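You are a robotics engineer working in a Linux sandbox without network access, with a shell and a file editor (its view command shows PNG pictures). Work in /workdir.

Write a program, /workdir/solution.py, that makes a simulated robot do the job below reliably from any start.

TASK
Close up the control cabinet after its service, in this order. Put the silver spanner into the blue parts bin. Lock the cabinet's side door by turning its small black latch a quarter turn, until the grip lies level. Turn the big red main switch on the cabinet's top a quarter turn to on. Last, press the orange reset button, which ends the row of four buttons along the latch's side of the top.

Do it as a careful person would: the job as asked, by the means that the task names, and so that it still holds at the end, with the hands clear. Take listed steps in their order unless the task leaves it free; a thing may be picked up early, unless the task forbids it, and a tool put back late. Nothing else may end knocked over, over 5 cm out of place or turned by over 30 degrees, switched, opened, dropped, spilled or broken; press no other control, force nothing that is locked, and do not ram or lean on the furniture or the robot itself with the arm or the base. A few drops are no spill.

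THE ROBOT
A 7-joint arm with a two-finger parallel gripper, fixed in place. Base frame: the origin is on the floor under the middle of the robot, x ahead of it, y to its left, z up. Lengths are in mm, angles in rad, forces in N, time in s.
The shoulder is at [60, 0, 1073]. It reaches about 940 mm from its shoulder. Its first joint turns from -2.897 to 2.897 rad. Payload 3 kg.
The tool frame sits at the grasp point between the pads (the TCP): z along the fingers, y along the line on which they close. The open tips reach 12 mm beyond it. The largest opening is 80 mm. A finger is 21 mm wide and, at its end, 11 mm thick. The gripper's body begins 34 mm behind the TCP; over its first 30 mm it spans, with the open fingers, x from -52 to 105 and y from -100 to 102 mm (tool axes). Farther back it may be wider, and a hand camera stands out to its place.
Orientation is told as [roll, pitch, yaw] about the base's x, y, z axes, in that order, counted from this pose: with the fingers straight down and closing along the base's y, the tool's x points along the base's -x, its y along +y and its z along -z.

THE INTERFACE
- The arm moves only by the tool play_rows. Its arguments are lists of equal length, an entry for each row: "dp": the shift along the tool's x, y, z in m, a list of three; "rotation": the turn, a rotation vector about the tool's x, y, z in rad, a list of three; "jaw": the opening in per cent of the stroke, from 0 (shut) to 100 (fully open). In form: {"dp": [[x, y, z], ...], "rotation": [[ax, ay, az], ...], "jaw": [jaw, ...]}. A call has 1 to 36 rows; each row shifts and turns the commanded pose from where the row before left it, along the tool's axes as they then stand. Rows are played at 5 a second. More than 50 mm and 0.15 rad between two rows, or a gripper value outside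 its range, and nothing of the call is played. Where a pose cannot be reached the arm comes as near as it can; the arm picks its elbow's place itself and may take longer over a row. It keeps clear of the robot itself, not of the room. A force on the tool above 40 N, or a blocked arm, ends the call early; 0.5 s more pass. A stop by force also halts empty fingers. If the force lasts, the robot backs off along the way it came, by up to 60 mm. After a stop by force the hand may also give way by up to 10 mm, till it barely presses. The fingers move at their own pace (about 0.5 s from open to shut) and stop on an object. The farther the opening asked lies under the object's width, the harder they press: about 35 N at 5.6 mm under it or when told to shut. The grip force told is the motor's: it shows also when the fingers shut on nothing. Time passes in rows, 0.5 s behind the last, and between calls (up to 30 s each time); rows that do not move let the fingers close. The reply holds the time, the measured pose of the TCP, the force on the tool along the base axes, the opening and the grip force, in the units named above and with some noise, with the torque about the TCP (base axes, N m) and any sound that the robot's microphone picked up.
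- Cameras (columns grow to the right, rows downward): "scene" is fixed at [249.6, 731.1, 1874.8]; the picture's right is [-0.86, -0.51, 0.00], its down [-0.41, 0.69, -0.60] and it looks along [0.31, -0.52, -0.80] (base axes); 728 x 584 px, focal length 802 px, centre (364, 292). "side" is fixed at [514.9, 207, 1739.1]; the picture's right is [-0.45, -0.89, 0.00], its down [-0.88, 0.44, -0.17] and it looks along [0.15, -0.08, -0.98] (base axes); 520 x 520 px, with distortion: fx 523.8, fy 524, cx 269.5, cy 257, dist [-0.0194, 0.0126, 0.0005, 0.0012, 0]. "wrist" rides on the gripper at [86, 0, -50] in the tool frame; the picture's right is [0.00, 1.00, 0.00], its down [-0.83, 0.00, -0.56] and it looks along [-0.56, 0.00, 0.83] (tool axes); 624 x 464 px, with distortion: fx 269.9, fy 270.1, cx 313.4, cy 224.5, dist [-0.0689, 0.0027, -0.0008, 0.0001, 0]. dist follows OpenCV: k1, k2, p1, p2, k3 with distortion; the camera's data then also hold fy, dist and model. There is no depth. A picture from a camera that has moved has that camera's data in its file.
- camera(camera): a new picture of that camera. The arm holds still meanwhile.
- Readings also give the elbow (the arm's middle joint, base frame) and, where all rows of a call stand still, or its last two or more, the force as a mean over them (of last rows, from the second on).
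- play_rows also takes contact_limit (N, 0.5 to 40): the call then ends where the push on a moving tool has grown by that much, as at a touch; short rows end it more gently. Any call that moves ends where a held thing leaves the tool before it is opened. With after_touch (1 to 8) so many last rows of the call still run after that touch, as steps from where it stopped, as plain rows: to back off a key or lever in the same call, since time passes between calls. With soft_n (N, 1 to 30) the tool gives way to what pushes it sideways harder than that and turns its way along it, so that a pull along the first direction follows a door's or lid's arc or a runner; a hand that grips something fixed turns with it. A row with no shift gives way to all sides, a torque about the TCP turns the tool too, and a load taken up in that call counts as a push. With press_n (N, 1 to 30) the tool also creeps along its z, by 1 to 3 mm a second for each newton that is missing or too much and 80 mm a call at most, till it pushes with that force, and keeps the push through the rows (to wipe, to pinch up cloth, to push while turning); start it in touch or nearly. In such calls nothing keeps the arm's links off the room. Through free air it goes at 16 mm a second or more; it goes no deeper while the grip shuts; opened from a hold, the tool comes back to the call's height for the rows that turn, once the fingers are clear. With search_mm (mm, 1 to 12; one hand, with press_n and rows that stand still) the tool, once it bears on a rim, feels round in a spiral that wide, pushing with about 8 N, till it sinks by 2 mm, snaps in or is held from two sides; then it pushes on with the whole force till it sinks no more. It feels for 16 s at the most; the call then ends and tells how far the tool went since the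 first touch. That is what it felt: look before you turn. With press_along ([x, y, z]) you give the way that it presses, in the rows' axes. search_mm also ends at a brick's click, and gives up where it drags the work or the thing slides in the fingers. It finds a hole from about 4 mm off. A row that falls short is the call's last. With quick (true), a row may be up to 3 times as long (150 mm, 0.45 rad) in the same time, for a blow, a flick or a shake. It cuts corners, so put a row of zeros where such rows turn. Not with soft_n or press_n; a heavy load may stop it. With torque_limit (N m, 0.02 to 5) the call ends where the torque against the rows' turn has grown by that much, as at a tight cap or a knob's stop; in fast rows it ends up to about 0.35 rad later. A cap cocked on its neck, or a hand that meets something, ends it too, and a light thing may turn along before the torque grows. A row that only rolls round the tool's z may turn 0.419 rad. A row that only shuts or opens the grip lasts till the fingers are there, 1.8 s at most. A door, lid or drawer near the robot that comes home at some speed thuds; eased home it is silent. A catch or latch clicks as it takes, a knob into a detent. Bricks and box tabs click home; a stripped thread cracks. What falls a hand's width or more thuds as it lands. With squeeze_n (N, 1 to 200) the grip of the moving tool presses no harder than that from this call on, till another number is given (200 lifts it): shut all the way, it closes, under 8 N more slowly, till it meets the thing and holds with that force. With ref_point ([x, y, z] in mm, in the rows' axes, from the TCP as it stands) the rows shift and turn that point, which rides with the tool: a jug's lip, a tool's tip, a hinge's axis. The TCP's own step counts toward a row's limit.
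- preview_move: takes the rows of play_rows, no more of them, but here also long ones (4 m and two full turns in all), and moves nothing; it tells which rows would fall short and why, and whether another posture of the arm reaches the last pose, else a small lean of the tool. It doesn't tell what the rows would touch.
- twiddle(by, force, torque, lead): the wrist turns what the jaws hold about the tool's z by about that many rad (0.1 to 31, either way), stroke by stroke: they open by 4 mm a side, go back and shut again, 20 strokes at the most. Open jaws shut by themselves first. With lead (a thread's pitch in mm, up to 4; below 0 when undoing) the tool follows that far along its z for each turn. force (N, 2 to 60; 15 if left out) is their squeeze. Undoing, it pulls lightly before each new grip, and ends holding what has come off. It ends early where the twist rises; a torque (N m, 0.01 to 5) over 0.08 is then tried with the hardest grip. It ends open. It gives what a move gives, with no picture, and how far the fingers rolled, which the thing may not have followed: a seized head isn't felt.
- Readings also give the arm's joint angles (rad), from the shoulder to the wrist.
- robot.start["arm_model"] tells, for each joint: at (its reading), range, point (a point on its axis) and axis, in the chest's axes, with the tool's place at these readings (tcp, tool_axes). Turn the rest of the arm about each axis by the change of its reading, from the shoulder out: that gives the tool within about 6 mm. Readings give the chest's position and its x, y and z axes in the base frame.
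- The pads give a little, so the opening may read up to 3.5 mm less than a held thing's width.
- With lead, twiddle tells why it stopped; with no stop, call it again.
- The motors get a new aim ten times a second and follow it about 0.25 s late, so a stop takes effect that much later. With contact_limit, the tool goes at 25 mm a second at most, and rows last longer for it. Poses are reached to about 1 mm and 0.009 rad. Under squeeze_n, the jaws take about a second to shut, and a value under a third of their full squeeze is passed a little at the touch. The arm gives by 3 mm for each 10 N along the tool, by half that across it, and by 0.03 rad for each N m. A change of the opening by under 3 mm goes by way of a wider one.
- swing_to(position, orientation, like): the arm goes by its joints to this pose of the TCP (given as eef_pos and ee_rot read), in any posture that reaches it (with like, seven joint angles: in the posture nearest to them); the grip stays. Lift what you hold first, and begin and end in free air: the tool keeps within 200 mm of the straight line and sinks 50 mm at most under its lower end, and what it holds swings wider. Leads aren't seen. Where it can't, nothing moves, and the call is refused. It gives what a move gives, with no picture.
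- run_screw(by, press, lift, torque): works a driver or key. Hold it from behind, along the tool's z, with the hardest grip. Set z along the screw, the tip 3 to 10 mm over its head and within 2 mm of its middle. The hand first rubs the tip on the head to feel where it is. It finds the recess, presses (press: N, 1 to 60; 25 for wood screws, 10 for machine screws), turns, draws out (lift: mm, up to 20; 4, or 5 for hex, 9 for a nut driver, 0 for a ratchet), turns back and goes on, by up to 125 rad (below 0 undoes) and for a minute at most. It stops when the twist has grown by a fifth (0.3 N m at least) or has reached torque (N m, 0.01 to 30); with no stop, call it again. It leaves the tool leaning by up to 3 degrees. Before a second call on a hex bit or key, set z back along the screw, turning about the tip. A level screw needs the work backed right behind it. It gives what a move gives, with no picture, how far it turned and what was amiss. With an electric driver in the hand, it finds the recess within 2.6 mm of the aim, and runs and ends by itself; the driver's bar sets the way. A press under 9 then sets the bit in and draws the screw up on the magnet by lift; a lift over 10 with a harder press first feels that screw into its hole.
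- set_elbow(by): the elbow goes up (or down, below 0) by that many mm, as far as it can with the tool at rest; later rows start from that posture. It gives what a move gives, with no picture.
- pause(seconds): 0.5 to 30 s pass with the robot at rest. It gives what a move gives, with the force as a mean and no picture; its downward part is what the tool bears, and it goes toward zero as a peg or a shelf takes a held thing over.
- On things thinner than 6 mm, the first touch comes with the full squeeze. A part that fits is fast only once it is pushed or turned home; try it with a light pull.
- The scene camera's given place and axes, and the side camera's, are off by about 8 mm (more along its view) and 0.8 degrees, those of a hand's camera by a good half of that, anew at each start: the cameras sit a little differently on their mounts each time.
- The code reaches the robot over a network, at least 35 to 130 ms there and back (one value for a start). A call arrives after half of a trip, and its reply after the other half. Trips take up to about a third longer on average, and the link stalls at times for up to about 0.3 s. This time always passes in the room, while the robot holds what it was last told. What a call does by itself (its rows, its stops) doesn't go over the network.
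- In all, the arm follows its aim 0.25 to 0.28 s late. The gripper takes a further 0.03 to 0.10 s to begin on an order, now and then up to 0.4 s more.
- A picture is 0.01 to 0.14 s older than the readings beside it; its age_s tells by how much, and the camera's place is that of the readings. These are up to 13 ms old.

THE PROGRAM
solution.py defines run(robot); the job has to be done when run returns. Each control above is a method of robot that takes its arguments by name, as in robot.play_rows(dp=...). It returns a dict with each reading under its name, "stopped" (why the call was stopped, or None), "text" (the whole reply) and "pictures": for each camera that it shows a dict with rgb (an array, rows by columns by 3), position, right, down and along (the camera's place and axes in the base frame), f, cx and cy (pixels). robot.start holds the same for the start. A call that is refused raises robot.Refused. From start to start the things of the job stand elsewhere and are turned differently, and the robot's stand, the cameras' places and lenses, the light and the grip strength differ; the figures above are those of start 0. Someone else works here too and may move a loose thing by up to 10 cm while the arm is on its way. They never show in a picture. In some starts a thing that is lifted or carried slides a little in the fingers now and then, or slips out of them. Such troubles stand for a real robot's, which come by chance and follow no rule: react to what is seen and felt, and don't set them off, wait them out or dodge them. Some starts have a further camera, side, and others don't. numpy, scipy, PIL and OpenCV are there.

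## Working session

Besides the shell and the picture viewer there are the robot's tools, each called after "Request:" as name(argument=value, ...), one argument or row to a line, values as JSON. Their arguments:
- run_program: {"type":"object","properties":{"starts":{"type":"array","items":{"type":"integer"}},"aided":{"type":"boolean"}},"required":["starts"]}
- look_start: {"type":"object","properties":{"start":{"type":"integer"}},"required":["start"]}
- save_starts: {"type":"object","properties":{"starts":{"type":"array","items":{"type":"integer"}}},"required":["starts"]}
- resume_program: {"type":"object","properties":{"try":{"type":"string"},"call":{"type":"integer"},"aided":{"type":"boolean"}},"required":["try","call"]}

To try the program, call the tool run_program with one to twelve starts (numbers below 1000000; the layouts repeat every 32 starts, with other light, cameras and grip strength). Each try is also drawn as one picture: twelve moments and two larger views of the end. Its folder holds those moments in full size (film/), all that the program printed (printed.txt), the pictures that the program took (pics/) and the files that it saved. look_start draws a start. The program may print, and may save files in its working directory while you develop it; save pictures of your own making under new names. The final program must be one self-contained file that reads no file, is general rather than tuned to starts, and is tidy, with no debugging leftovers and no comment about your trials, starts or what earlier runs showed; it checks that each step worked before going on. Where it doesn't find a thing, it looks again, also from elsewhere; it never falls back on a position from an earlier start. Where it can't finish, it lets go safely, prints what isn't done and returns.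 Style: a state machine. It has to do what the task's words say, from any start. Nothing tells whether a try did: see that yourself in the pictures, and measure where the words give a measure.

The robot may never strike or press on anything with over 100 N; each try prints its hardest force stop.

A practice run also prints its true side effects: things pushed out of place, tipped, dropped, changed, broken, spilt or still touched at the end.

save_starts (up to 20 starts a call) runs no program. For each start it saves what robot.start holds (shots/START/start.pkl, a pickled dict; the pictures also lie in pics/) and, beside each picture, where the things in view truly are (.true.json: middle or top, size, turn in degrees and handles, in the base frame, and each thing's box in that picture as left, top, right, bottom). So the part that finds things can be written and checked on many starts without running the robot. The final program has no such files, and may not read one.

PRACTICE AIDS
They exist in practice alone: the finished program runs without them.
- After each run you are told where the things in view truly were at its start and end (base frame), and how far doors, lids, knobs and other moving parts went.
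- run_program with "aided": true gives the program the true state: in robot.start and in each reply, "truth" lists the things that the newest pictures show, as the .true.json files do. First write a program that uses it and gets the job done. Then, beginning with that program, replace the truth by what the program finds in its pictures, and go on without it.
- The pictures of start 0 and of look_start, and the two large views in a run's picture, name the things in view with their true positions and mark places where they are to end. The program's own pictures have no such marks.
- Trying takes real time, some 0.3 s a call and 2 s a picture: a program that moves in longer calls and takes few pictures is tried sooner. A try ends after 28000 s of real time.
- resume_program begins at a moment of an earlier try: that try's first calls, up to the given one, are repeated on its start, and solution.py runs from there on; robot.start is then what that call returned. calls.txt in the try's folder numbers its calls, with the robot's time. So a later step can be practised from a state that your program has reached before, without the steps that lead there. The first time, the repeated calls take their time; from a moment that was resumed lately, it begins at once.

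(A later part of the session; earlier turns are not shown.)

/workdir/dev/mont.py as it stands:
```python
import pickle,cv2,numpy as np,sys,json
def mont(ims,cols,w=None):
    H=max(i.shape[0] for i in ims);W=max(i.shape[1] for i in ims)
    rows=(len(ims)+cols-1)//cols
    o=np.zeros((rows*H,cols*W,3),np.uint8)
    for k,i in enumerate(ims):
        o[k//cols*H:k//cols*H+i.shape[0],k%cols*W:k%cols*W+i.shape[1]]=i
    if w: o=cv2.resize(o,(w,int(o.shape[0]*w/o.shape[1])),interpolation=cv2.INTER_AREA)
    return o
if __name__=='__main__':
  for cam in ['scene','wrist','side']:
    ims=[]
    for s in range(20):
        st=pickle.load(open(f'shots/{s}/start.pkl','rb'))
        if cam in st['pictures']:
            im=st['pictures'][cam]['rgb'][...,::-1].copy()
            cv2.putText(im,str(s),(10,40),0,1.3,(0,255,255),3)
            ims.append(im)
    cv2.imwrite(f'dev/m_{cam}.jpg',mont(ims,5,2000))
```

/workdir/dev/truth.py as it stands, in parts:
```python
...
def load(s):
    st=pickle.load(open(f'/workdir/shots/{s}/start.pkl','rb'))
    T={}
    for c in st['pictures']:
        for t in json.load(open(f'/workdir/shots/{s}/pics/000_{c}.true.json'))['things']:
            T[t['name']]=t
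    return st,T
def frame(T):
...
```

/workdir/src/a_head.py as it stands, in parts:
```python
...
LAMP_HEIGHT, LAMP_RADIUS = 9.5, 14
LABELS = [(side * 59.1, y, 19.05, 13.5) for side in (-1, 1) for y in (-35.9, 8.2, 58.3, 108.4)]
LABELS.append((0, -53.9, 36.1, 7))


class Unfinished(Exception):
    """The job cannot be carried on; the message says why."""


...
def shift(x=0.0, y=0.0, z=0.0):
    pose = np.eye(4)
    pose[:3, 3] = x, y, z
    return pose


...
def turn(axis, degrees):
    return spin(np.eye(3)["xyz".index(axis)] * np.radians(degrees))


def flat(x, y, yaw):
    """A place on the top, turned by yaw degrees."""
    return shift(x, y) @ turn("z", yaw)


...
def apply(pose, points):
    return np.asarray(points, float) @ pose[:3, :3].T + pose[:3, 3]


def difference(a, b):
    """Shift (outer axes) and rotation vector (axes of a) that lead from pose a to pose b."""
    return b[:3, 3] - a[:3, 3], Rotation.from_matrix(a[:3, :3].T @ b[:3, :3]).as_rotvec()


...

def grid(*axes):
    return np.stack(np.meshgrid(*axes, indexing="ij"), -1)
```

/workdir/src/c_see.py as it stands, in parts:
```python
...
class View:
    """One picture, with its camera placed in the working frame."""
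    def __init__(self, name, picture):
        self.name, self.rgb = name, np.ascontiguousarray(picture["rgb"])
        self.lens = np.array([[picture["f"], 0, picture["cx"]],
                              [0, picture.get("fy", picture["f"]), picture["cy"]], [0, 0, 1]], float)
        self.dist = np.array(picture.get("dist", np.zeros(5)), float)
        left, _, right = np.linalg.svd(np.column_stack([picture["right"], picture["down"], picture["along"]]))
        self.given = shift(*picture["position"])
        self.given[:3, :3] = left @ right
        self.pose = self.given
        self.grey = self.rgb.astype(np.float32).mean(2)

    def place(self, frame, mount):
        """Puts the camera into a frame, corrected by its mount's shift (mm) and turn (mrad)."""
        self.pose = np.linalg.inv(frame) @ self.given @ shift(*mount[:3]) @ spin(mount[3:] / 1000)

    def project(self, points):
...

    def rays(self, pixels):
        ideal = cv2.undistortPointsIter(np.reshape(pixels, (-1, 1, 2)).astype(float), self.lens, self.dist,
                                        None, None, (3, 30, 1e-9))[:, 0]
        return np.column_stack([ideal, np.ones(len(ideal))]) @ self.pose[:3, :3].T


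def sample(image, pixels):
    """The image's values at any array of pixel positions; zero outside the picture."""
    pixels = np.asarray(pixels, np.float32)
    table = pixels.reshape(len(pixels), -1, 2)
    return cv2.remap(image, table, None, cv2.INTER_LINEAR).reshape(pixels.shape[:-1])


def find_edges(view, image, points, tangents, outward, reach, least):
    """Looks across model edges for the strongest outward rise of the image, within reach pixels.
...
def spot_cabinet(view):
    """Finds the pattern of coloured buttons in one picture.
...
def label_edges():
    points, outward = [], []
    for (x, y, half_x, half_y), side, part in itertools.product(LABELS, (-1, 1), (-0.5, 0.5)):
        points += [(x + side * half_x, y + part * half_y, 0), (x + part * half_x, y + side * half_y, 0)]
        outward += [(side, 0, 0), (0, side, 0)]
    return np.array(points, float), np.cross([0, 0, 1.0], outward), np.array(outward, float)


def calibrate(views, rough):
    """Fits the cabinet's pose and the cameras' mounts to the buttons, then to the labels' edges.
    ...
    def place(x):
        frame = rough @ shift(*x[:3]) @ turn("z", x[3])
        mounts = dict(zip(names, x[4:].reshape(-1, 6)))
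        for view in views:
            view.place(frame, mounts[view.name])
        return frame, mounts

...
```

Request:
run_program(
  starts=[4,5,6,8,12,14,17,28],
  aided=true,
)

```text
start 4: the program ran to its end; ended at 22 s after 18 calls; force stops 0; side effects: none; picture: runs/011_start4/film.png
truly, at the start (base frame, mm): spanner middle [465.0, 660.0, 734.0], turned 0.0 degrees; parts bin middle [422.0, 835.0, 792.0], turned 6.0 degrees; cabinet latch middle [266.0, 438.0, 602.0], turned to 0.0 degrees (shut 0.0, open 90.0); main switch middle [416.0, 465.0, 753.0], turned to 0.0 degrees (shut 0.0, open 90.0); reset button middle [322.0, 428.0, 743.0], slid to -0.0 (shut 0.0, open 4.0)
truly, at the end (base frame, mm): spanner middle [465.0, 660.0, 734.0], turned 0.0 degrees; parts bin middle [422.0, 835.0, 792.0], turned 6.0 degrees; cabinet latch middle [266.0, 438.0, 602.0], turned to 0.0 degrees (shut 0.0, open 90.0); main switch middle [416.0, 465.0, 753.0], turned to 0.0 degrees (shut 0.0, open 90.0); reset button middle [322.0, 428.0, 743.0], slid to -0.0 (shut 0.0, open 4.0); belt start button middle [322.0, 572.0, 738.0], slid to -0.0 (shut 0.0, open 4.0); lift up button middle [512.0, 572.0, 738.0], slid to -0.0 (shut 0.0, open 4.0); belt back button middle [322.0, 522.0, 738.0], slid to -0.0 (shut 0.0, open 4.0); lift down button middle [512.0, 522.0, 738.0], slid to -0.0 (shut 0.0, open 4.0); belt stop button middle [322.0, 472.0, 738.0], slid to -0.0 (shut 0.0, open 4.0); vacuum off button middle [512.0, 472.0, 738.0], slid to -0.0 (shut 0.0, open 4.0); vacuum on button middle [512.0, 428.0, 743.0], slid to -0.0 (shut 0.0, open 4.0)
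truly, parts that move: cabinet latch turns from 0 (shut) to 90 (open) degrees: 0 at the start, 0 to 0 on the way, 0 at the end; main switch turns from 0 (shut) to 90 (open) degrees: 0 at the start, 0 to 0 on the way, 0 at the end; reset button slides from 0 (shut) to 4 (open) mm: -0 at the start, -0 to -0 on the way, -0 at the end; belt stop button slides from 0 (shut) to 4 (open) mm: -0 at the start, -0 to -0 on the way, -0 at the end; vacuum off button slides from 0 (shut) to 4 (open) mm: -0 at the start, -0 to -0 on the way, -0 at the end; vacuum on button slides from 0 (shut) to 4 (open) mm: -0 at the start, -0 to -0 on the way, -0 at the end; belt back button slides from 0 (shut) to 4 (open) mm: -0 at the start, -0 to -0 on the way, -0 at the end; lift down button slides from 0 (shut) to 4 (open) mm: -0 at the start, -0 to -0 on the way, -0 at the end

start 5: the program ran to its end; ended at 24 s after 18 calls; force stops 0; side effects: none; picture: runs/011_start5/film.png
truly, at the start (base frame, mm): spanner middle [323.0, 710.0, 734.0], turned 0.0 degrees; parts bin middle [334.0, 885.0, 792.0], turned -54.0 degrees; cabinet latch middle [216.0, 488.0, 602.0], turned to 0.0 degrees (shut 0.0, open 90.0); main switch middle [366.0, 515.0, 753.0], turned to 0.0 degrees (shut 0.0, open 90.0); reset button middle [272.0, 478.0, 743.0], slid to -0.0 (shut 0.0, open 4.0)
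truly, at the end (base frame, mm): spanner middle [323.0, 710.0, 734.0], turned 0.0 degrees; parts bin middle [334.0, 885.0, 792.0], turned -54.0 degrees; cabinet latch middle [216.0, 488.0, 602.0], turned to 0.0 degrees (shut 0.0, open 90.0); main switch middle [366.0, 515.0, 753.0], turned to 0.0 degrees (shut 0.0, open 90.0); reset button middle [272.0, 478.0, 743.0], slid to -0.0 (shut 0.0, open 4.0); belt start button middle [272.0, 622.0, 738.0], slid to -0.0 (shut 0.0, open 4.0); lift up button middle [462.0, 622.0, 738.0], slid to -0.0 (shut 0.0, open 4.0); belt back button middle [272.0, 572.0, 738.0], slid to -0.0 (shut 0.0, open 4.0); lift down button middle [462.0, 572.0, 738.0], slid to -0.0 (shut 0.0, open 4.0); belt stop button middle [272.0, 522.0, 738.0], slid to -0.0 (shut 0.0, open 4.0); vacuum off button middle [462.0, 522.0, 738.0], slid to -0.0 (shut 0.0, open 4.0); vacuum on button middle [462.0, 478.0, 743.0], slid to -0.0 (shut 0.0, open 4.0)
truly, parts that move: cabinet latch turns from 0 (shut) to 90 (open) degrees: 0 at the start, 0 to 0 on the way, 0 at the end; main switch turns from 0 (shut) to 90 (open) degrees: 0 at the start, 0 to 0 on the way, 0 at the end; reset button slides from 0 (shut) to 4 (open) mm: -0 at the start, -0 to -0 on the way, -0 at the end; vacuum on button slides from 0 (shut) to 4 (open) mm: -0 at the start, -0 to -0 on the way, -0 at the end; belt stop button slides from 0 (shut) to 4 (open) mm: -0 at the start, -0 to -0 on the way, -0 at the end; vacuum off button slides from 0 (shut) to 4 (open) mm: -0 at the start, -0 to -0 on the way, -0 at the end; belt back button slides from 0 (shut) to 4 (open) mm: -0 at the start, -0 to -0 on the way, -0 at the end; lift down button slides from 0 (shut) to 4 (open) mm: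 -0 at the start, -0 to -0 on the way, -0 at the end
4 20 True

start 6: the program ran to its end; ended at 21 s after 18 calls; force stops 0; side effects: none; picture: runs/011_start6/film.png
truly, at the start (base frame, mm): spanner middle [420.0, 629.0, 734.0], turned 0.0 degrees; parts bin middle [457.0, 815.0, 792.0], turned 38.0 degrees; cabinet latch middle [266.0, 438.0, 602.0], turned to 0.0 degrees (shut 0.0, open 90.0); main switch middle [416.0, 465.0, 753.0], turned to 0.0 degrees (shut 0.0, open 90.0); reset button middle [322.0, 428.0, 743.0], slid to -0.0 (shut 0.0, open 4.0)
truly, at the end (base frame, mm): spanner middle [420.0, 629.0, 734.0], turned 0.0 degrees; parts bin middle [457.0, 815.0, 792.0], turned 38.0 degrees; cabinet latch middle [266.0, 438.0, 602.0], turned to 0.0 degrees (shut 0.0, open 90.0); main switch middle [416.0, 465.0, 753.0], turned to 0.0 degrees (shut 0.0, open 90.0); reset button middle [322.0, 428.0, 743.0], slid to -0.0 (shut 0.0, open 4.0); belt start button middle [322.0, 572.0, 738.0], slid to -0.0 (shut 0.0, open 4.0); lift up button middle [512.0, 572.0, 738.0], slid to -0.0 (shut 0.0, open 4.0); belt back button middle [322.0, 522.0, 738.0], slid to -0.0 (shut 0.0, open 4.0); lift down button middle [512.0, 522.0, 738.0], slid to -0.0 (shut 0.0, open 4.0); belt stop button middle [322.0, 472.0, 738.0], slid to -0.0 (shut 0.0, open 4.0); vacuum off button middle [512.0, 472.0, 738.0], slid to -0.0 (shut 0.0, open 4.0); vacuum on button middle [512.0, 428.0, 743.0], slid to -0.0 (shut 0.0, open 4.0)
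truly, parts that move: cabinet latch turns from 0 (shut) to 90 (open) degrees: 0 at the start, 0 to 0 on the way, 0 at the end; main switch turns from 0 (shut) to 90 (open) degrees: 0 at the start, 0 to 0 on the way, 0 at the end; reset button slides from 0 (shut) to 4 (open) mm: -0 at the start, -0 to -0 on the way, -0 at the end; belt stop button slides from 0 (shut) to 4 (open) mm: -0 at the start, -0 to -0 on the way, -0 at the end; vacuum off button slides from 0 (shut) to 4 (open) mm: -0 at the start, -0 to -0 on the way, -0 at the end; vacuum on button slides from 0 (shut) to 4 (open) mm: -0 at the start, -0 to -0 on the way, -0 at the end; belt back button slides from 0 (shut) to 4 (open) mm: -0 at the start, -0 to -0 on the way, -0 at the end; lift down button slides from 0 (shut) to 4 (open) mm: -0 at the start, -0 to -0 on the way, -0 at the end

start 8: the program ran to its end; ended at 22 s after 18 calls; force stops 0; side effects: none; picture: runs/011_start8/film.png
truly, at the start (base frame, mm): spanner middle [693.0, 510.0, 734.0], turned 0.0 degrees; parts bin middle [644.0, 685.0, 792.0], turned -126.0 degrees; cabinet latch middle [516.0, 288.0, 602.0], turned to 0.0 degrees (shut 0.0, open 90.0); main switch middle [666.0, 315.0, 753.0], turned to 0.0 degrees (shut 0.0, open 90.0); reset button middle [572.0, 278.0, 743.0], slid to -0.0 (shut 0.0, open 4.0)
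truly, at the end (base frame, mm): spanner middle [693.0, 510.0, 734.0], turned 0.0 degrees; parts bin middle [644.0, 685.0, 792.0], turned -126.0 degrees; cabinet latch middle [516.0, 288.0, 602.0], turned to 0.0 degrees (shut 0.0, open 90.0); main switch middle [666.0, 315.0, 753.0], turned to 0.0 degrees (shut 0.0, open 90.0); reset button middle [572.0, 278.0, 743.0], slid to -0.0 (shut 0.0, open 4.0); belt start button middle [572.0, 422.0, 738.0], slid to -0.0 (shut 0.0, open 4.0); lift up button middle [762.0, 422.0, 738.0], slid to -0.0 (shut 0.0, open 4.0); belt back button middle [572.0, 372.0, 738.0], slid to -0.0 (shut 0.0, open 4.0); lift down button middle [762.0, 372.0, 738.0], slid to -0.0 (shut 0.0, open 4.0); belt stop button middle [572.0, 322.0, 738.0], slid to -0.0 (shut 0.0, open 4.0); vacuum off button middle [762.0, 322.0, 738.0], slid to -0.0 (shut 0.0, open 4.0); vacuum on button middle [762.0, 278.0, 743.0], slid to -0.0 (shut 0.0, open 4.0)
truly, parts that move: cabinet latch turns from 0 (shut) to 90 (open) degrees: 0 at the start, 0 to 0 on the way, 0 at the end; main switch turns from 0 (shut) to 90 (open) degrees: 0 at the start, 0 to 0 on the way, 0 at the end; reset button slides from 0 (shut) to 4 (open) mm: -0 at the start, -0 to -0 on the way, -0 at the end; belt stop button slides from 0 (shut) to 4 (open) mm: -0 at the start, -0 to -0 on the way, -0 at the end; vacuum off button slides from 0 (shut) to 4 (open) mm: -0 at the start, -0 to -0 on the way, -0 at the end; belt back button slides from 0 (shut) to 4 (open) mm: -0 at the start, -0 to -0 on the way, -0 at the end; lift down button slides from 0 (shut) to 4 (open) mm: -0 at the start, -0 to -0 on the way, -0 at the end; vacuum on button slides from 0 (shut) to 4 (open) mm: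 -0 at the start, -0 to -0 on the way, -0 at the end
5 20 True

start 12: the program ran to its end; ended at 22 s after 18 calls; force stops 0; side effects: none; picture: runs/011_start12/film.png
truly, at the start (base frame, mm): spanner middle [520.0, 517.0, 734.0], turned 0.0 degrees; parts bin middle [560.0, 691.0, 792.0], turned 136.0 degrees; cabinet latch middle [366.0, 338.0, 602.0], turned to 0.0 degrees (shut 0.0, open 90.0); main switch middle [516.0, 365.0, 753.0], turned to 0.0 degrees (shut 0.0, open 90.0); reset button middle [422.0, 328.0, 743.0], slid to -0.0 (shut 0.0, open 4.0)
truly, at the end (base frame, mm): spanner middle [520.0, 517.0, 734.0], turned 0.0 degrees; parts bin middle [560.0, 691.0, 792.0], turned 136.0 degrees; cabinet latch middle [366.0, 338.0, 602.0], turned to 0.0 degrees (shut 0.0, open 90.0); main switch middle [516.0, 365.0, 753.0], turned to 0.0 degrees (shut 0.0, open 90.0); reset button middle [422.0, 328.0, 743.0], slid to -0.0 (shut 0.0, open 4.0); belt start button middle [422.0, 472.0, 738.0], slid to -0.0 (shut 0.0, open 4.0); lift up button middle [612.0, 472.0, 738.0], slid to -0.0 (shut 0.0, open 4.0); belt back button middle [422.0, 422.0, 738.0], slid to -0.0 (shut 0.0, open 4.0); lift down button middle [612.0, 422.0, 738.0], slid to -0.0 (shut 0.0, open 4.0); belt stop button middle [422.0, 372.0, 738.0], slid to -0.0 (shut 0.0, open 4.0); vacuum off button middle [612.0, 372.0, 738.0], slid to -0.0 (shut 0.0, open 4.0); vacuum on button middle [612.0, 328.0, 743.0], slid to -0.0 (shut 0.0, open 4.0)
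truly, parts that move: cabinet latch turns from 0 (shut) to 90 (open) degrees: 0 at the start, 0 to 0 on the way, 0 at the end; main switch turns from 0 (shut) to 90 (open) degrees: 0 at the start, 0 to 0 on the way, 0 at the end; reset button slides from 0 (shut) to 4 (open) mm: -0 at the start, -0 to -0 on the way, -0 at the end; belt stop button slides from 0 (shut) to 4 (open) mm: -0 at the start, -0 to -0 on the way, -0 at the end; belt back button slides from 0 (shut) to 4 (open) mm: -0 at the start, -0 to -0 on the way, -0 at the end; vacuum off button slides from 0 (shut) to 4 (open) mm: -0 at the start, -0 to -0 on the way, -0 at the end; lift down button slides from 0 (shut) to 4 (open) mm: -0 at the start, -0 to -0 on the way, -0 at the end; vacuum on button slides from 0 (shut) to 4 (open) mm: -0 at the start, -0 to -0 on the way, -0 at the end

start 14: the program ran to its end; ended at 21 s after 18 calls; force stops 0; side effects: none; picture: runs/011_start14/film.png
truly, at the start (base frame, mm): spanner middle [754.0, 160.0, 734.0], turned -45.0 degrees; parts bin middle [916.0, 241.0, 792.0], turned -57.0 degrees; cabinet latch middle [533.0, 157.0, 602.0], turned to 0.0 degrees (shut 0.0, open 90.0); main switch middle [658.0, 70.0, 753.0], turned to 0.0 degrees (shut 0.0, open 90.0); reset button middle [566.0, 111.0, 743.0], slid to -0.0 (shut 0.0, open 4.0)
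truly, at the end (base frame, mm): spanner middle [754.0, 160.0, 734.0], turned -45.0 degrees; parts bin middle [916.0, 241.0, 792.0], turned -57.0 degrees; cabinet latch middle [533.0, 157.0, 602.0], turned to 0.0 degrees (shut 0.0, open 90.0); main switch middle [658.0, 70.0, 753.0], turned to 0.0 degrees (shut 0.0, open 90.0); reset button middle [566.0, 111.0, 743.0], slid to -0.0 (shut 0.0, open 4.0); belt start button middle [667.0, 212.0, 738.0], slid to -0.0 (shut 0.0, open 4.0); lift up button middle [802.0, 78.0, 738.0], slid to -0.0 (shut 0.0, open 4.0); belt back button middle [632.0, 177.0, 738.0], slid to -0.0 (shut 0.0, open 4.0); lift down button middle [766.0, 43.0, 738.0], slid to -0.0 (shut 0.0, open 4.0); belt stop button middle [597.0, 142.0, 738.0], slid to -0.0 (shut 0.0, open 4.0); vacuum off button middle [731.0, 7.0, 738.0], slid to -0.0 (shut 0.0, open 4.0); vacuum on button middle [700.0, -24.0, 743.0], slid to -0.0 (shut 0.0, open 4.0)
truly, parts that move: cabinet latch turns from 0 (shut) to 90 (open) degrees: 0 at the start, 0 to 0 on the way, 0 at the end; main switch turns from 0 (shut) to 90 (open) degrees: 0 at the start, 0 to 0 on the way, 0 at the end; reset button slides from 0 (shut) to 4 (open) mm: -0 at the start, -0 to -0 on the way, -0 at the end; belt stop button slides from 0 (shut) to 4 (open) mm: -0 at the start, -0 to -0 on the way, -0 at the end; vacuum off button slides from 0 (shut) to 4 (open) mm: -0 at the start, -0 to -0 on the way, -0 at the end; belt back button slides from 0 (shut) to 4 (open) mm: -0 at the start, -0 to -0 on the way, -0 at the end; vacuum on button slides from 0 (shut) to 4 (open) mm: -0 at the start, -0 to -0 on the way, -0 at the end; lift down button slides from 0 (shut) to 4 (open) mm: -0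 at the start, -0 to -0 on the way, -0 at the end

start 17: the program ran to its end; ended at 23 s after 18 calls; force stops 0; side effects: none; picture: runs/011_start17/film.png
truly, at the start (base frame, mm): spanner middle [510.0, -536.0, 734.0], turned -90.0 degrees; parts bin middle [715.0, -550.0, 792.0], turned -71.0 degrees; cabinet latch middle [288.0, -416.0, 602.0], turned to 0.0 degrees (shut 0.0, open 90.0); main switch middle [315.0, -566.0, 753.0], turned to 0.0 degrees (shut 0.0, open 90.0); reset button middle [278.0, -472.0, 743.0], slid to -0.0 (shut 0.0, open 4.0)
truly, at the end (base frame, mm): spanner middle [510.0, -536.0, 734.0], turned -90.0 degrees; parts bin middle [715.0, -550.0, 792.0], turned -71.0 degrees; cabinet latch middle [288.0, -416.0, 602.0], turned to 0.0 degrees (shut 0.0, open 90.0); main switch middle [315.0, -566.0, 753.0], turned to 0.0 degrees (shut 0.0, open 90.0); reset button middle [278.0, -472.0, 743.0], slid to -0.0 (shut 0.0, open 4.0); belt start button middle [422.0, -472.0, 738.0], slid to -0.0 (shut 0.0, open 4.0); lift up button middle [422.0, -662.0, 738.0], slid to -0.0 (shut 0.0, open 4.0); belt back button middle [372.0, -472.0, 738.0], slid to -0.0 (shut 0.0, open 4.0); lift down button middle [372.0, -662.0, 738.0], slid to -0.0 (shut 0.0, open 4.0); belt stop button middle [322.0, -472.0, 738.0], slid to -0.0 (shut 0.0, open 4.0); vacuum off button middle [322.0, -662.0, 738.0], slid to -0.0 (shut 0.0, open 4.0); vacuum on button middle [278.0, -662.0, 743.0], slid to -0.0 (shut 0.0, open 4.0)
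truly, parts that move: cabinet latch turns from 0 (shut) to 90 (open) degrees: 0 at the start, 0 to 0 on the way, 0 at the end; main switch turns from 0 (shut) to 90 (open) degrees: 0 at the start, 0 to 0 on the way, 0 at the end; reset button slides from 0 (shut) to 4 (open) mm: -0 at the start, -0 to -0 on the way, -0 at the end; vacuum on button slides from 0 (shut) to 4 (open) mm: -0 at the start, -0 to -0 on the way, -0 at the end; vacuum off button slides from 0 (shut) to 4 (open) mm: -0 at the start, -0 to -0 on the way, -0 at the end; lift down button slides from 0 (shut) to 4 (open) mm: -0 at the start, -0 to -0 on the way, -0 at the end; belt stop button slides from 0 (shut) to 4 (open) mm: -0 at the start, -0 to -0 on the way, -0 at the end; belt back button slides from 0 (shut) to 4 (open) mm: -0 at the start, -0 to -0 on the way, -0 at the end

start 28: the program ran to its end; ended at 21 s after 18 calls; force stops 0; side effects: none; picture: runs/011_start28/film.png
truly, at the start (base frame, mm): spanner middle [799.0, -290.0, 734.0], turned -45.0 degrees; parts bin middle [921.0, -143.0, 792.0], turned 127.0 degrees; cabinet latch middle [568.0, -302.0, 602.0], turned to 0.0 degrees (shut 0.0, open 90.0); main switch middle [694.0, -389.0, 753.0], turned to 0.0 degrees (shut 0.0, open 90.0); reset button middle [601.0, -349.0, 743.0], slid to -0.0 (shut 0.0, open 4.0)
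truly, at the end (base frame, mm): spanner middle [799.0, -290.0, 734.0], turned -45.0 degrees; parts bin middle [921.0, -143.0, 792.0], turned 127.0 degrees; cabinet latch middle [568.0, -302.0, 602.0], turned to 0.0 degrees (shut 0.0, open 90.0); main switch middle [694.0, -389.0, 753.0], turned to 0.0 degrees (shut 0.0, open 90.0); reset button middle [601.0, -349.0, 743.0], slid to -0.0 (shut 0.0, open 4.0); belt start button middle [703.0, -247.0, 738.0], slid to -0.0 (shut 0.0, open 4.0); belt back button middle [668.0, -283.0, 738.0], slid to -0.0 (shut 0.0, open 4.0); lift up button middle [837.0, -382.0, 738.0], slid to -0.0 (shut 0.0, open 4.0); lift down button middle [802.0, -417.0, 738.0], slid to -0.0 (shut 0.0, open 4.0); belt stop button middle [632.0, -318.0, 738.0], slid to -0.0 (shut 0.0, open 4.0); vacuum off button middle [767.0, -452.0, 738.0], slid to -0.0 (shut 0.0, open 4.0); vacuum on button middle [736.0, -483.0, 743.0], slid to -0.0 (shut 0.0, open 4.0)
truly, parts that move: cabinet latch turns from 0 (shut) to 90 (open) degrees: 0 at the start, 0 to 0 on the way, 0 at the end; main switch turns from 0 (shut) to 90 (open) degrees: 0 at the start, 0 to 0 on the way, 0 at the end; reset button slides from 0 (shut) to 4 (open) mm: -0 at the start, -0 to -0 on the way, -0 at the end; vacuum on button slides from 0 (shut) to 4 (open) mm: -0 at the start, -0 to -0 on the way, -0 at the end; vacuum off button slides from 0 (shut) to 4 (open) mm: -0 at the start, -0 to -0 on the way, -0 at the end; belt stop button slides from 0 (shut) to 4 (open) mm: -0 at the start, -0 to -0 on the way, -0 at the end; lift down button slides from 0 (shut) to 4 (open) mm: -0 at the start, -0 to -0 on the way, -0 at the end; belt back button slides from 0 (shut) to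 4 (open) mm: -0 at the start, -0 to -0 on the way, -0 at the end
5 40 True
```

```bash
cd /workdir; cat > dev/env.py <<'E'
import sys,pickle,glob,time,os; sys.path.insert(0,'/workdir/dev')
from truth import load,frame,starts
from mont import mont
import numpy as np
np.set_printoptions(suppress=True,linewidth=200,precision=2)
exec(compile(''.join(open(f).read() for f in sorted(glob.glob('/workdir/src/*.py'))),'sol','exec'))
def trueframe(s):
    st,T=load(s%32); o,a,_=frame(T); return shift(*o,730)@turn('z',np.round(np.degrees(a)/45)*45),T
def local(F,t):
    p=apply(np.linalg.inv(F),t['centre']); return np.array([p[0],p[1],t['yaw']-np.degrees(np.arctan2(F[1,0],F[0,0]))])
def survey(path):
    st,log=pickle.load(open(path+'/log.pkl','rb')); s=int(path.split('start')[1])
    V=[View('wrist',p) for p,_,_ in log]
    return s,V
E
cat > dev/t.py <<'E'
from env import *
ims=[]
for path in sorted(glob.glob('runs/011*')):
    s,V=survey(path); F,T=trueframe(s); t=time.time()
    n=[len((spot_cabinet(v) or [0,[]])[1]) for v in V]
    r=calibrate(V,spot_cabinet(V[0])[0]); d=difference(F,r[0]); print(s,n,d[0],d[1][2]*1000,r[1],round(time.time()-t,1))
    ims+=[v.rgb[...,::-1] for v in V]
cv2.imwrite('dev/v.jpg',mont(ims,6,2100))
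E
python dev/t.py
```

```text
12 [6, 6, 6, 0, 0, 0] [-0.    0.2  -1.34] -1.0036018320831392 {'wrist': array([-0.57,  2.51,  3.8 , -8.49, -7.78, -3.41])} 0.6
14 [6, 6, 5, 0, 0, 0] [ 0.06 -0.76 -1.35] -0.25321959333714217 {'wrist': array([ 0.11,  1.87,  6.63,  4.87, -0.99,  0.61])} 0.6
17 [6, 6, 6, 0, 0, 0] [ 0.7  -0.11 -0.94] 0.9770462967329129 {'wrist': array([  0.98,   3.19,   1.1 , -12.33,   5.2 ,  -4.72])} 0.5
28 [6, 6, 6, 0, 0, 0] [-0.65  0.33 -1.37] 0.6814597911934794 {'wrist': array([ 3.82,  4.68, -7.35,  4.97, -8.87, -2.81])} 0.5
4 [6, 6, 6, 0, 0, 0] [ 0.32 -0.31 -0.81] 0.29879157222700364 {'wrist': array([ 1.07,  4.01,  5.48,  3.97,  5.68, -8.67])} 0.5
5 [6, 6, 6, 0, 0, 0] [ 0.09 -0.64 -0.56] -0.3216522876728073 {'wrist': array([-3.4 ,  0.97, -2.61,  4.06, -0.67, -3.04])} 0.4
6 [6, 6, 6, 0, 0, 0] [-0.23 -0.64 -1.24] 0.18074512427631628 {'wrist': array([ 1.55, -0.27, -1.05, -2.38,  5.85,  2.87])} 0.4
8 [6, 6, 6, 0, 0, 0] [ 0.14 -0.55 -0.99] 0.06853783790521911 {'wrist': array([  1.69,   3.  ,  -4.4 , -10.04,   1.01,   5.51])} 0.4
```

View /workdir/dev/v.jpg

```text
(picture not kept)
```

```bash
cd /workdir; sed -i 's/y + part \* half_y, 0), (x + part \* half_x, y + side \* half_y, 0)\]/y + part * half_y, -1), (x + part * half_x, y + side * half_y, -1)]/' src/c_see.py
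cat > dev/t.py <<'E'
from env import *
ims=[];D={}
for path in sorted(glob.glob('runs/011*')):
    s,V=survey(path); F,T=trueframe(s)
    r=calibrate(V,spot_cabinet(V[0])[0]); D[s]=([p for p,_,_ in pickle.load(open(path+'/log.pkl','rb'))[1]],r)
    b=local(F,T['parts bin']); sp=local(F,T['spanner'])
    if s in(4,12,28,17):
      for k in (3,4,5):
        v=V[k]; f=cv2.GaussianBlur(v.rgb.astype(np.float32),(0,0),.6)
        bl=(f[...,2]-f[...,:2].max(2))/(f[...,2]+15)
        im=np.dstack([np.clip(bl*400,0,255).astype(np.uint8)]*3); im=cv2.resize(im,None,fx=2,fy=2)
        for z,hx,hy in((0,70,112),(125,75,117.5)):
            c=apply(flat(*b),[[hx,hy,z],[-hx,hy,z],[-hx,-hy,z],[hx,-hy,z]]); 
            for p,q in zip(c,np.roll(c,1,0)): cv2.polylines(im,[(v.project(np.linspace(p,q,8))*2+.5).astype(np.int32)],False,(0,0,255),1)
        m=(v.project(apply(flat(*b),[0,0,60]))*2).astype(int); ims.append(cv2.getRectSubPix(im,(640,480),(float(m[0]),float(m[1]))))
pickle.dump(D,open('dev/surv.pkl','wb'))
cv2.imwrite('dev/v.jpg',mont(ims,3))
E
python dev/t.py
```

```text
(no output)
```

View /workdir/dev/v.jpg

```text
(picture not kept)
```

```bash
cd /workdir; cat > dev/t.py <<'E'
from env import *
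D=pickle.load(open('dev/surv.pkl','rb')); ims=[]
for s,(P,(Fr,m)) in D.items():
    F,T=trueframe(s); sp=local(F,T['spanner'])
    for k in (0,2,3):
        v=View('wrist',P[k]); v.place(Fr,m['wrist'])
        g=grid(np.arange(-30,30,1/3),np.arange(-100,100,1/3),[5.])[:,:,0][...,[1,0,2]]
        px=v.project(apply(flat(*sp),g)).astype(np.float32)
        im=cv2.remap(v.rgb[...,::-1],px,None,cv2.INTER_CUBIC)
        for a in range(-90,91,30): cv2.line(im,(300+3*a,0),(300+3*a,8),(0,0,255))
        for a in (-15,0,15): cv2.line(im,(0,90+3*a),(8,90+3*a),(0,0,255))
        ims.append(im)
cv2.imwrite('dev/v.jpg',mont(ims,3))
E
python dev/t.py
```

```text
(no output)
```

View /workdir/dev/v.jpg

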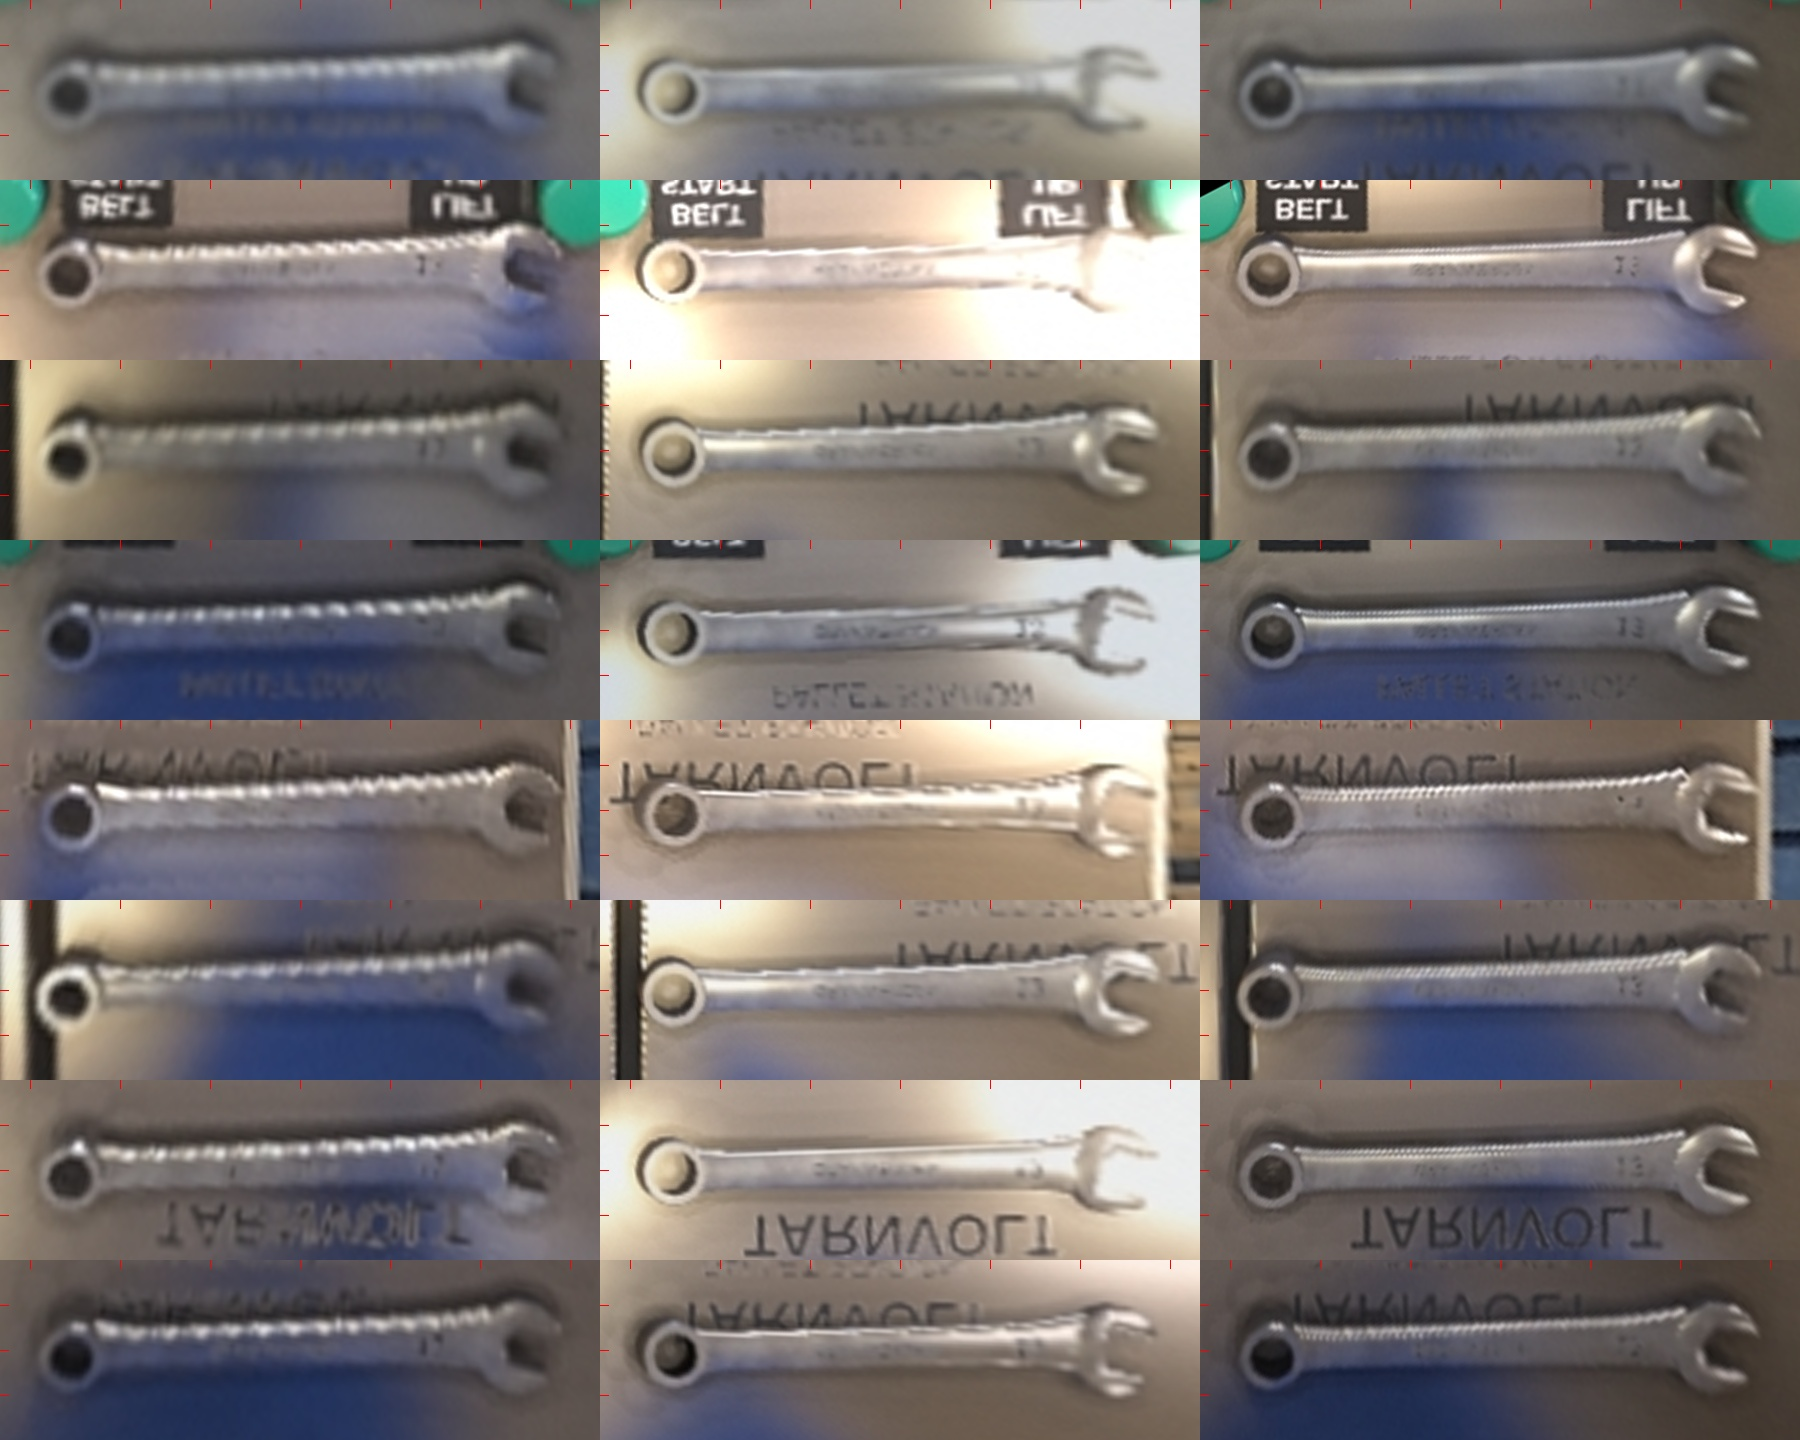

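```bash
cd /workdir; python - <<'E'
p='src/a_head.py'; s=open(p).read()
s=s.replace('''LABELS.append((0, -53.9, 36.1, 7))
''','''LABELS.append((0, -53.9, 36.1, 7))
TOP_X, TOP_Y = (-128, 141), (-76, 580)
BIN_RIM, BIN_FOOT, BIN_HEIGHT = (75, 117.5), (70, 112), 125
SPANNER_RING, SPANNER_HEAD = (-76, 10.5), (72, 14)
SPANNER_SHANK = [(-67, 6), (0, 6.4), (35, 7.3), (60, 9.3)]
''')
s=s.replace('''def grid(*axes):''','''def corners(half_x, half_y, z=0.0):
    return np.array([(half_x, half_y, z), (-half_x, half_y, z), (-half_x, -half_y, z), (half_x, -half_y, z)])


def grid(*axes):''')
open(p,'w').write(s)
p='src/c_see.py'; s=open(p).read()
s=s.replace('''        self.grey = self.rgb.astype(np.float32).mean(2)
''','''        self.grey = self.rgb.astype(np.float32).mean(2)
        smooth = cv2.GaussianBlur(self.rgb.astype(np.float32), (0, 0), 0.6)
        self.blue = (smooth[..., 2] - smooth[..., :2].max(2)) / (smooth[..., 2] + 15)
''')
s=s.replace('''    def rays(self, pixels):''','''    def shows(self, pixels):
        """Which pixels lie in the part of the hand camera's picture that the fingers leave free."""
        limit = self.rgb.shape[1] - 4, self.lens[1, 2] + 0.2 * self.lens[1, 1]
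        return ((pixels > 3) & (pixels < limit)).all(-1)

    def rays(self, pixels):''')
open(p,'w').write(s)
E
cat > src/d_things.py <<'E'
# ---------------------------------------------------------------- finding the bin

def bin_edges():
    """Points on the bin's rim and upright edges, their directions, and the normals of the two faces there."""
    rim, foot = corners(BIN_RIM[0] - 0.7, BIN_RIM[1] - 0.7, BIN_HEIGHT), corners(*BIN_FOOT)
    walls = np.array([(0, 1, -0.04), (-1, 0, -0.04), (0, -1, -0.04), (1, 0, -0.04)])
    edges = []
    for i in range(4):
        for a, b, other in ((rim[i], rim[(i + 1) % 4], (0, 0, 1)), (rim[i], foot[i], walls[i - 1])):
            length = np.linalg.norm(b - a)
            edges += [(a + (b - a) * s / length, (b - a) / length, walls[i], other) for s in np.arange(10, length - 12, 10)]
    return map(np.array, zip(*edges))


def fit_bin(views, place, reaches=(12, 6, 3)):
    """Pulls the bin's outline onto the blue edges. Returns its place (x, y, yaw) and the share of outline that fits."""
    points, tangents, face_a, face_b = bin_edges()

    def misfit(place):
        outline = apply(flat(*place), points)
        return np.concatenate([((view.project(outline) - at) * normals).sum(1)[found] for view, found, at, normals in edges])

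    for reach in reaches:
        pose, edges, expected = flat(*place), [], 0
        for view in views:
            sight = apply(np.linalg.inv(pose), view.pose[:3, 3]) - points
            outline = ((sight * face_a).sum(1) * (sight * face_b).sum(1) < 0) & view.shows(view.project(apply(pose, points)))
            found, at, normals = find_edges(view, -np.maximum(view.blue, 0), apply(pose, points), tangents @ pose[:3, :3].T,
                                            (face_a + face_b) @ pose[:3, :3].T, reach, 0.04)
            edges.append((view, found & outline, at, normals))
            expected += outline.sum()
        before = np.array(place, float)
        place = least_squares(lambda x: np.concatenate([misfit(x), (x - before) * 0.1]), before,
                              loss="cauchy", f_scale=reach / 3).x
    return place, (abs(misfit(place)) < 2).sum() / max(expected, 15)


def find_bin(views):
    """The bin's place (x, y, yaw), or None: carves out what is blue in all views and fits the outline to that."""
    xs, ys = np.arange(-300, 301, 5), np.arange(-50, 701, 5)
    space = grid(xs, ys, (55, 85, 118))
    votes = np.zeros(space.shape[:-1])
    for view in views:
        pixels = view.project(space)
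        votes += view.shows(pixels) * np.where(sample(view.blue, pixels) > 0.18, 1, -2)
    solid = np.clip(votes / 2, -1, 1).mean(2).astype(np.float32)
    patch = grid(np.arange(-160, 161, 5), np.arange(-160, 161, 5), [0])[:, :, 0]
    guesses = []
    for yaw in range(0, 180, 6):
        outside = (abs(apply(turn("z", -yaw), patch)[..., :2]) - BIN_RIM).max(-1)
        match = cv2.filter2D(solid, -1, np.select([outside < 0, outside < 25], [1, -0.7]).astype(np.float32))
        i, j = np.unravel_index(match.argmax(), match.shape)
        guesses.append((match[i, j], (xs[i], ys[j], yaw)))
    place, support = max((fit_bin(views, guess) for _, guess in sorted(guesses, reverse=True)[:8]), key=lambda fit: fit[1])
    return place if support > 0.55 else None


# ---------------------------------------------------------------- finding the spanner

def spanner_outline():
    """Points about 2 mm apart on the spanner's outline, and its normals there, as complex numbers."""
    along = np.arange(SPANNER_SHANK[0][0] + 2, SPANNER_SHANK[-1][0], 2)
    half = np.interp(along, *zip(*SPANNER_SHANK))
    points, normals = [along + 1j * half, along - 1j * half], [np.full(2 * len(along), 1j)]
    for centre, radius, first, last in ((*SPANNER_RING, 40, 320), (SPANNER_RING[0], 7, 0, 360),
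                                        (*SPANNER_HEAD, 50, 135), (*SPANNER_HEAD, 225, 310)):
        arc = np.exp(1j * np.arange(np.radians(first), np.radians(last), 2 / radius))
        points.append(centre + radius * arc)
        normals.append(arc)
    return np.concatenate(points), np.concatenate(normals)


def bare_top(points):
    """Which points lie on the top and off its labels and controls."""
    x, y = points[..., 0], points[..., 1]
    bare = (x > TOP_X[0] + 3) & (x < TOP_X[1] - 4) & (y > TOP_Y[0] + 4) & (y < TOP_Y[1]) & (np.maximum(abs(x), abs(y)) > 38)
    for centre_x, centre_y, half_x, half_y in LABELS:
        bare &= (abs(x - centre_x) > half_x + 3) | (abs(y - centre_y) > half_y + 3)
        bare &= np.hypot(abs(x) - 95, y - centre_y) > LAMP_RADIUS + 4
    return bare


def edge_field(views, plane, hidden):
    """How clearly the views show an edge at each point of a 1 mm grid, with twice its normal's angle as phase."""
    field, seen = np.zeros(plane.shape[:2], complex), np.zeros(plane.shape[:2])
    for view in views:
        pixels = view.project(plane)
        image = np.log(cv2.GaussianBlur(sample(view.grey, pixels), (0, 0), 0.8) + 20)
        slope_x, slope_y = np.gradient(image)
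        slope = slope_x + 1j * slope_y
        weight = (view.shows(pixels) & ~hidden(view, pixels)) / np.linalg.norm(plane - view.pose[:3, 3], axis=-1) ** 2
        field += weight * slope ** 2 / (abs(slope) ** 2 + 0.03 ** 2)
        seen += weight
    return field / (seen + 1e-12)


def match_spanner(field, plane):
    """The place (x, y, yaw) where the spanner's outline fits the edge field best, and how well."""
    points, normals = spanner_outline()
    parts = np.dstack([field.real, field.imag]).astype(np.float32)
    coarse = cv2.GaussianBlur(parts, (0, 0), 1.3)[::2, ::2]
    guesses = []
    for yaw in np.arange(0, 360, 3.0):
        phase = np.exp(1j * np.radians(yaw))
        kernel = np.zeros((91, 91), complex)
        cells = np.round(points * phase / 2) + 45 + 45j
        np.add.at(kernel, (cells.real.astype(int), cells.imag.astype(int)), (normals * phase) ** 2)
        match = sum(cv2.filter2D(coarse[..., k], -1, part.astype(np.float32), borderType=cv2.BORDER_CONSTANT)
                    for k, part in enumerate((kernel.real, kernel.imag)))
        i, j = np.unravel_index(match.argmax(), match.shape)
        guesses.append((match[i, j], (2 * i, 2 * j, yaw)))
    near = grid(np.arange(-4, 4.1), np.arange(-4, 4.1), np.arange(-3, 3.1, 0.5)).reshape(-1, 3)
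    places = np.concatenate([near + guess for _, guess in sorted(guesses, reverse=True)[:6]])
    phase = np.exp(1j * np.radians(places[:, 2:]))
    at = places[:, :1] + 1j * places[:, 1:2] + points * phase
    pixels = np.stack([at.imag, at.real], -1)
    wanted = (normals * phase) ** 2
    scores = (sample(parts[..., 0], pixels) * wanted.real + sample(parts[..., 1], pixels) * wanted.imag).mean(1)
    return places[scores.argmax()] + [*plane[0, 0, :2], 0], scores.max()


def find_spanner(views, bin_place):
    """The place (x, y, yaw) of the spanner on the top, and how well it fits."""
    plane = grid(np.arange(TOP_X[0] - 20, TOP_X[1] + 20), np.arange(*TOP_Y), [4.0])[:, :, 0]
    rim, foot = corners(BIN_RIM[0] + 4, BIN_RIM[1] + 4, BIN_HEIGHT + 2), corners(BIN_FOOT[0] + 4, BIN_FOOT[1] + 4)
    ends = apply(flat(*bin_place), np.concatenate([rim, foot]))
    body = np.linspace(ends[:, None], ends[None], 6).reshape(-1, 3)

    def behind_bin(view, pixels):
        mask = np.zeros(view.grey.shape, np.float32)
        cv2.fillConvexPoly(mask, cv2.convexHull(view.project(body).astype(np.int32)), 1)
        return sample(mask, pixels) > 0

    return match_spanner(edge_field(views, plane, behind_bin) * bare_top(plane), plane)


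E
cat > dev/t.py <<'E'
from env import *
D=pickle.load(open('dev/surv.pkl','rb')); ims=[]
def err(a,b,m): d=a-b; d[2]=(d[2]+m/2)%m-m/2; return d
for s,(P,(Fr,m)) in D.items():
    F,T=trueframe(s); sp=local(F,T['spanner']); b=local(F,T['parts bin'])
    V=[View('wrist',p) for p in P]
    for v in V: v.place(Fr,m['wrist'])
    t=time.time(); p=find_bin(V); t1=time.time()-t
    print(s,'bin',err(p,b,180),round(fit_bin(V,p,(3,))[1],2),[round(float(fit_bin([v],p,(3,))[1]),2) for v in V],round(t1,1),'| 2 views',err(find_bin(V[4:]),b,180),'1',err(find_bin(V[5:]),b,180))
    t=time.time(); q,sc=find_spanner(V,p); print('   sp',err(q,sp,360),round(sc,2),round(time.time()-t,1),end=' ')
    for k in (0,2,3):
        q,sc=find_spanner(V[k:k+1],p); print(err(q,sp,360),round(sc,2),end=' ')
    old=bare_top
    bare_top=lambda P:old(P)&((abs(apply(np.linalg.inv(flat(*sp)),P)[...,:2])-[92,17]).max(-1)>0)
    print('none',round(find_spanner(V,p)[1],2),[round(float(find_spanner([V[k]],p)[1]),2) for k in (0,2,3)]); bare_top=old
E
python dev/t.py
```

```text
12 bin [-0.78  0.93  1.29] 0.78 [0.0, 0.0, 1.0, 0.76, 0.8, 0.77] 1.2 | 2 views [-1.75  0.75  0.91] 1 [-1.02  1.57  1.4 ]
   sp [-1. -1. -1.] 0.7 4.0 [ 0. -1. -1.] 0.7 [-2.  -1.  -0.5] 0.6 [-1.  -1.  -2.5] 0.8 none 0.7 [0.7, 0.6, 0.8]
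14 bin [-1.69 -0.07  0.12] 0.9 [0.6, 0.0, 0.33, 1.0, 0.68, 0.96] 1.1 | 2 views [-1.45  0.42  0.15] 1 [-1.43  0.44  0.12]
   sp [-2.54 -1.23 -1.  ] 0.58 4.8 [-1.54 -1.23 -2.5 ] 0.56 [-3.54 -1.23 -0.5 ] 0.48 [-1.54 -1.23 -2.  ] 0.71 none 0.58 [0.56, 0.48, 0.71]
17 bin [ 0.6  -0.23 -0.27] 0.76 [0.0, 0.0, 0.8, 0.93, 0.8, 0.66] 1.1 | 2 views [ 0.84  0.11 -0.38] 1 [0.33 0.39 0.75]
   sp [ 1.  -1.  -1.5] 0.69 3.8 [-1.  -1.  -0.5] 0.62 [ 1. -1. -2.] 0.73 [-2. -1. -1.] 0.75 none 0.69 [0.62, 0.73, 0.75]
28 bin [ 0.69  0.07 -0.19] 0.83 [0.0, 0.0, 1.0, 1.0, 0.74, 0.85] 1.5 | 2 views [ 0.89  0.56 -0.23] 1 [ 1.18  0.53 -0.35]
   sp [ 1.17 -0.66 -1.  ] 0.73 3.8 [ 0.17 -0.66 -1.5 ] 0.71 [ 2.17 -0.66 -1.  ] 0.68 [ 0.17 -0.66 -2.5 ] 0.83 none 0.73 [0.71, 0.68, 0.83]
4 bin [-0.17  0.22  0.03] 0.91 [0.0, 0.0, 0.6, 1.0, 0.87, 1.0] 1.2 | 2 views [-0.1   0.29 -0.04] 1 [-0.12  1.4  -0.04]
   sp [ 1.  -1.  -1.5] 0.67 4.0 [ 0. -1. -1.] 0.69 [ 1.  -1.  -1.5] 0.69 [ 0.  -1.  -1.5] 0.73 none 0.67 [0.69, 0.69, 0.73]
5 bin [0.09 0.4  0.02] 0.95 [0.0, 0.0, 0.6, 1.0, 0.94, 0.95] 1.1 | 2 views [0.12 0.76 0.33] 1 [-1.58 -1.85 -0.53]
   sp [ 2. -1. -1.] 0.67 3.7 [ 2. -2.  0.] 0.49 [ 2.  -1.  -0.5] 0.63 [ 0. -1. -1.] 0.72 none 0.67 [0.49, 0.63, 0.72]
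6 bin [ 0.5   0.37 -0.04] 0.89 [0.0, 0.0, 0.73, 0.8, 0.87, 0.93] 1.0 | 2 views [ 0.31  0.64 -0.13] 1 [-0.15 -0.46 -0.81]
   sp [ 1. -1. -1.] 0.68 3.7 [ 0. -2. -3.] 0.7 [-2. -1.  0.] 0.63 [-1.  -1.  -2.5] 0.81 none 0.68 [0.7, 0.63, 0.81]
8 bin [ 0.73  0.57 -0.17] 0.8 [0.0, 0.0, 0.88, 1.0, 0.84, 0.77] 1.2 | 2 views [ 0.67  0.97 -0.33] 1 [ 2.   -1.14 -0.24]
   sp [ 1.  -1.  -1.5] 0.7 3.7 [ 0.  -2.  -2.5] 0.68 [ 1.  -1.  -1.5] 0.77 [ 0. -2. -3.] 0.74 none 0.7 [0.68, 0.77, 0.74]
```

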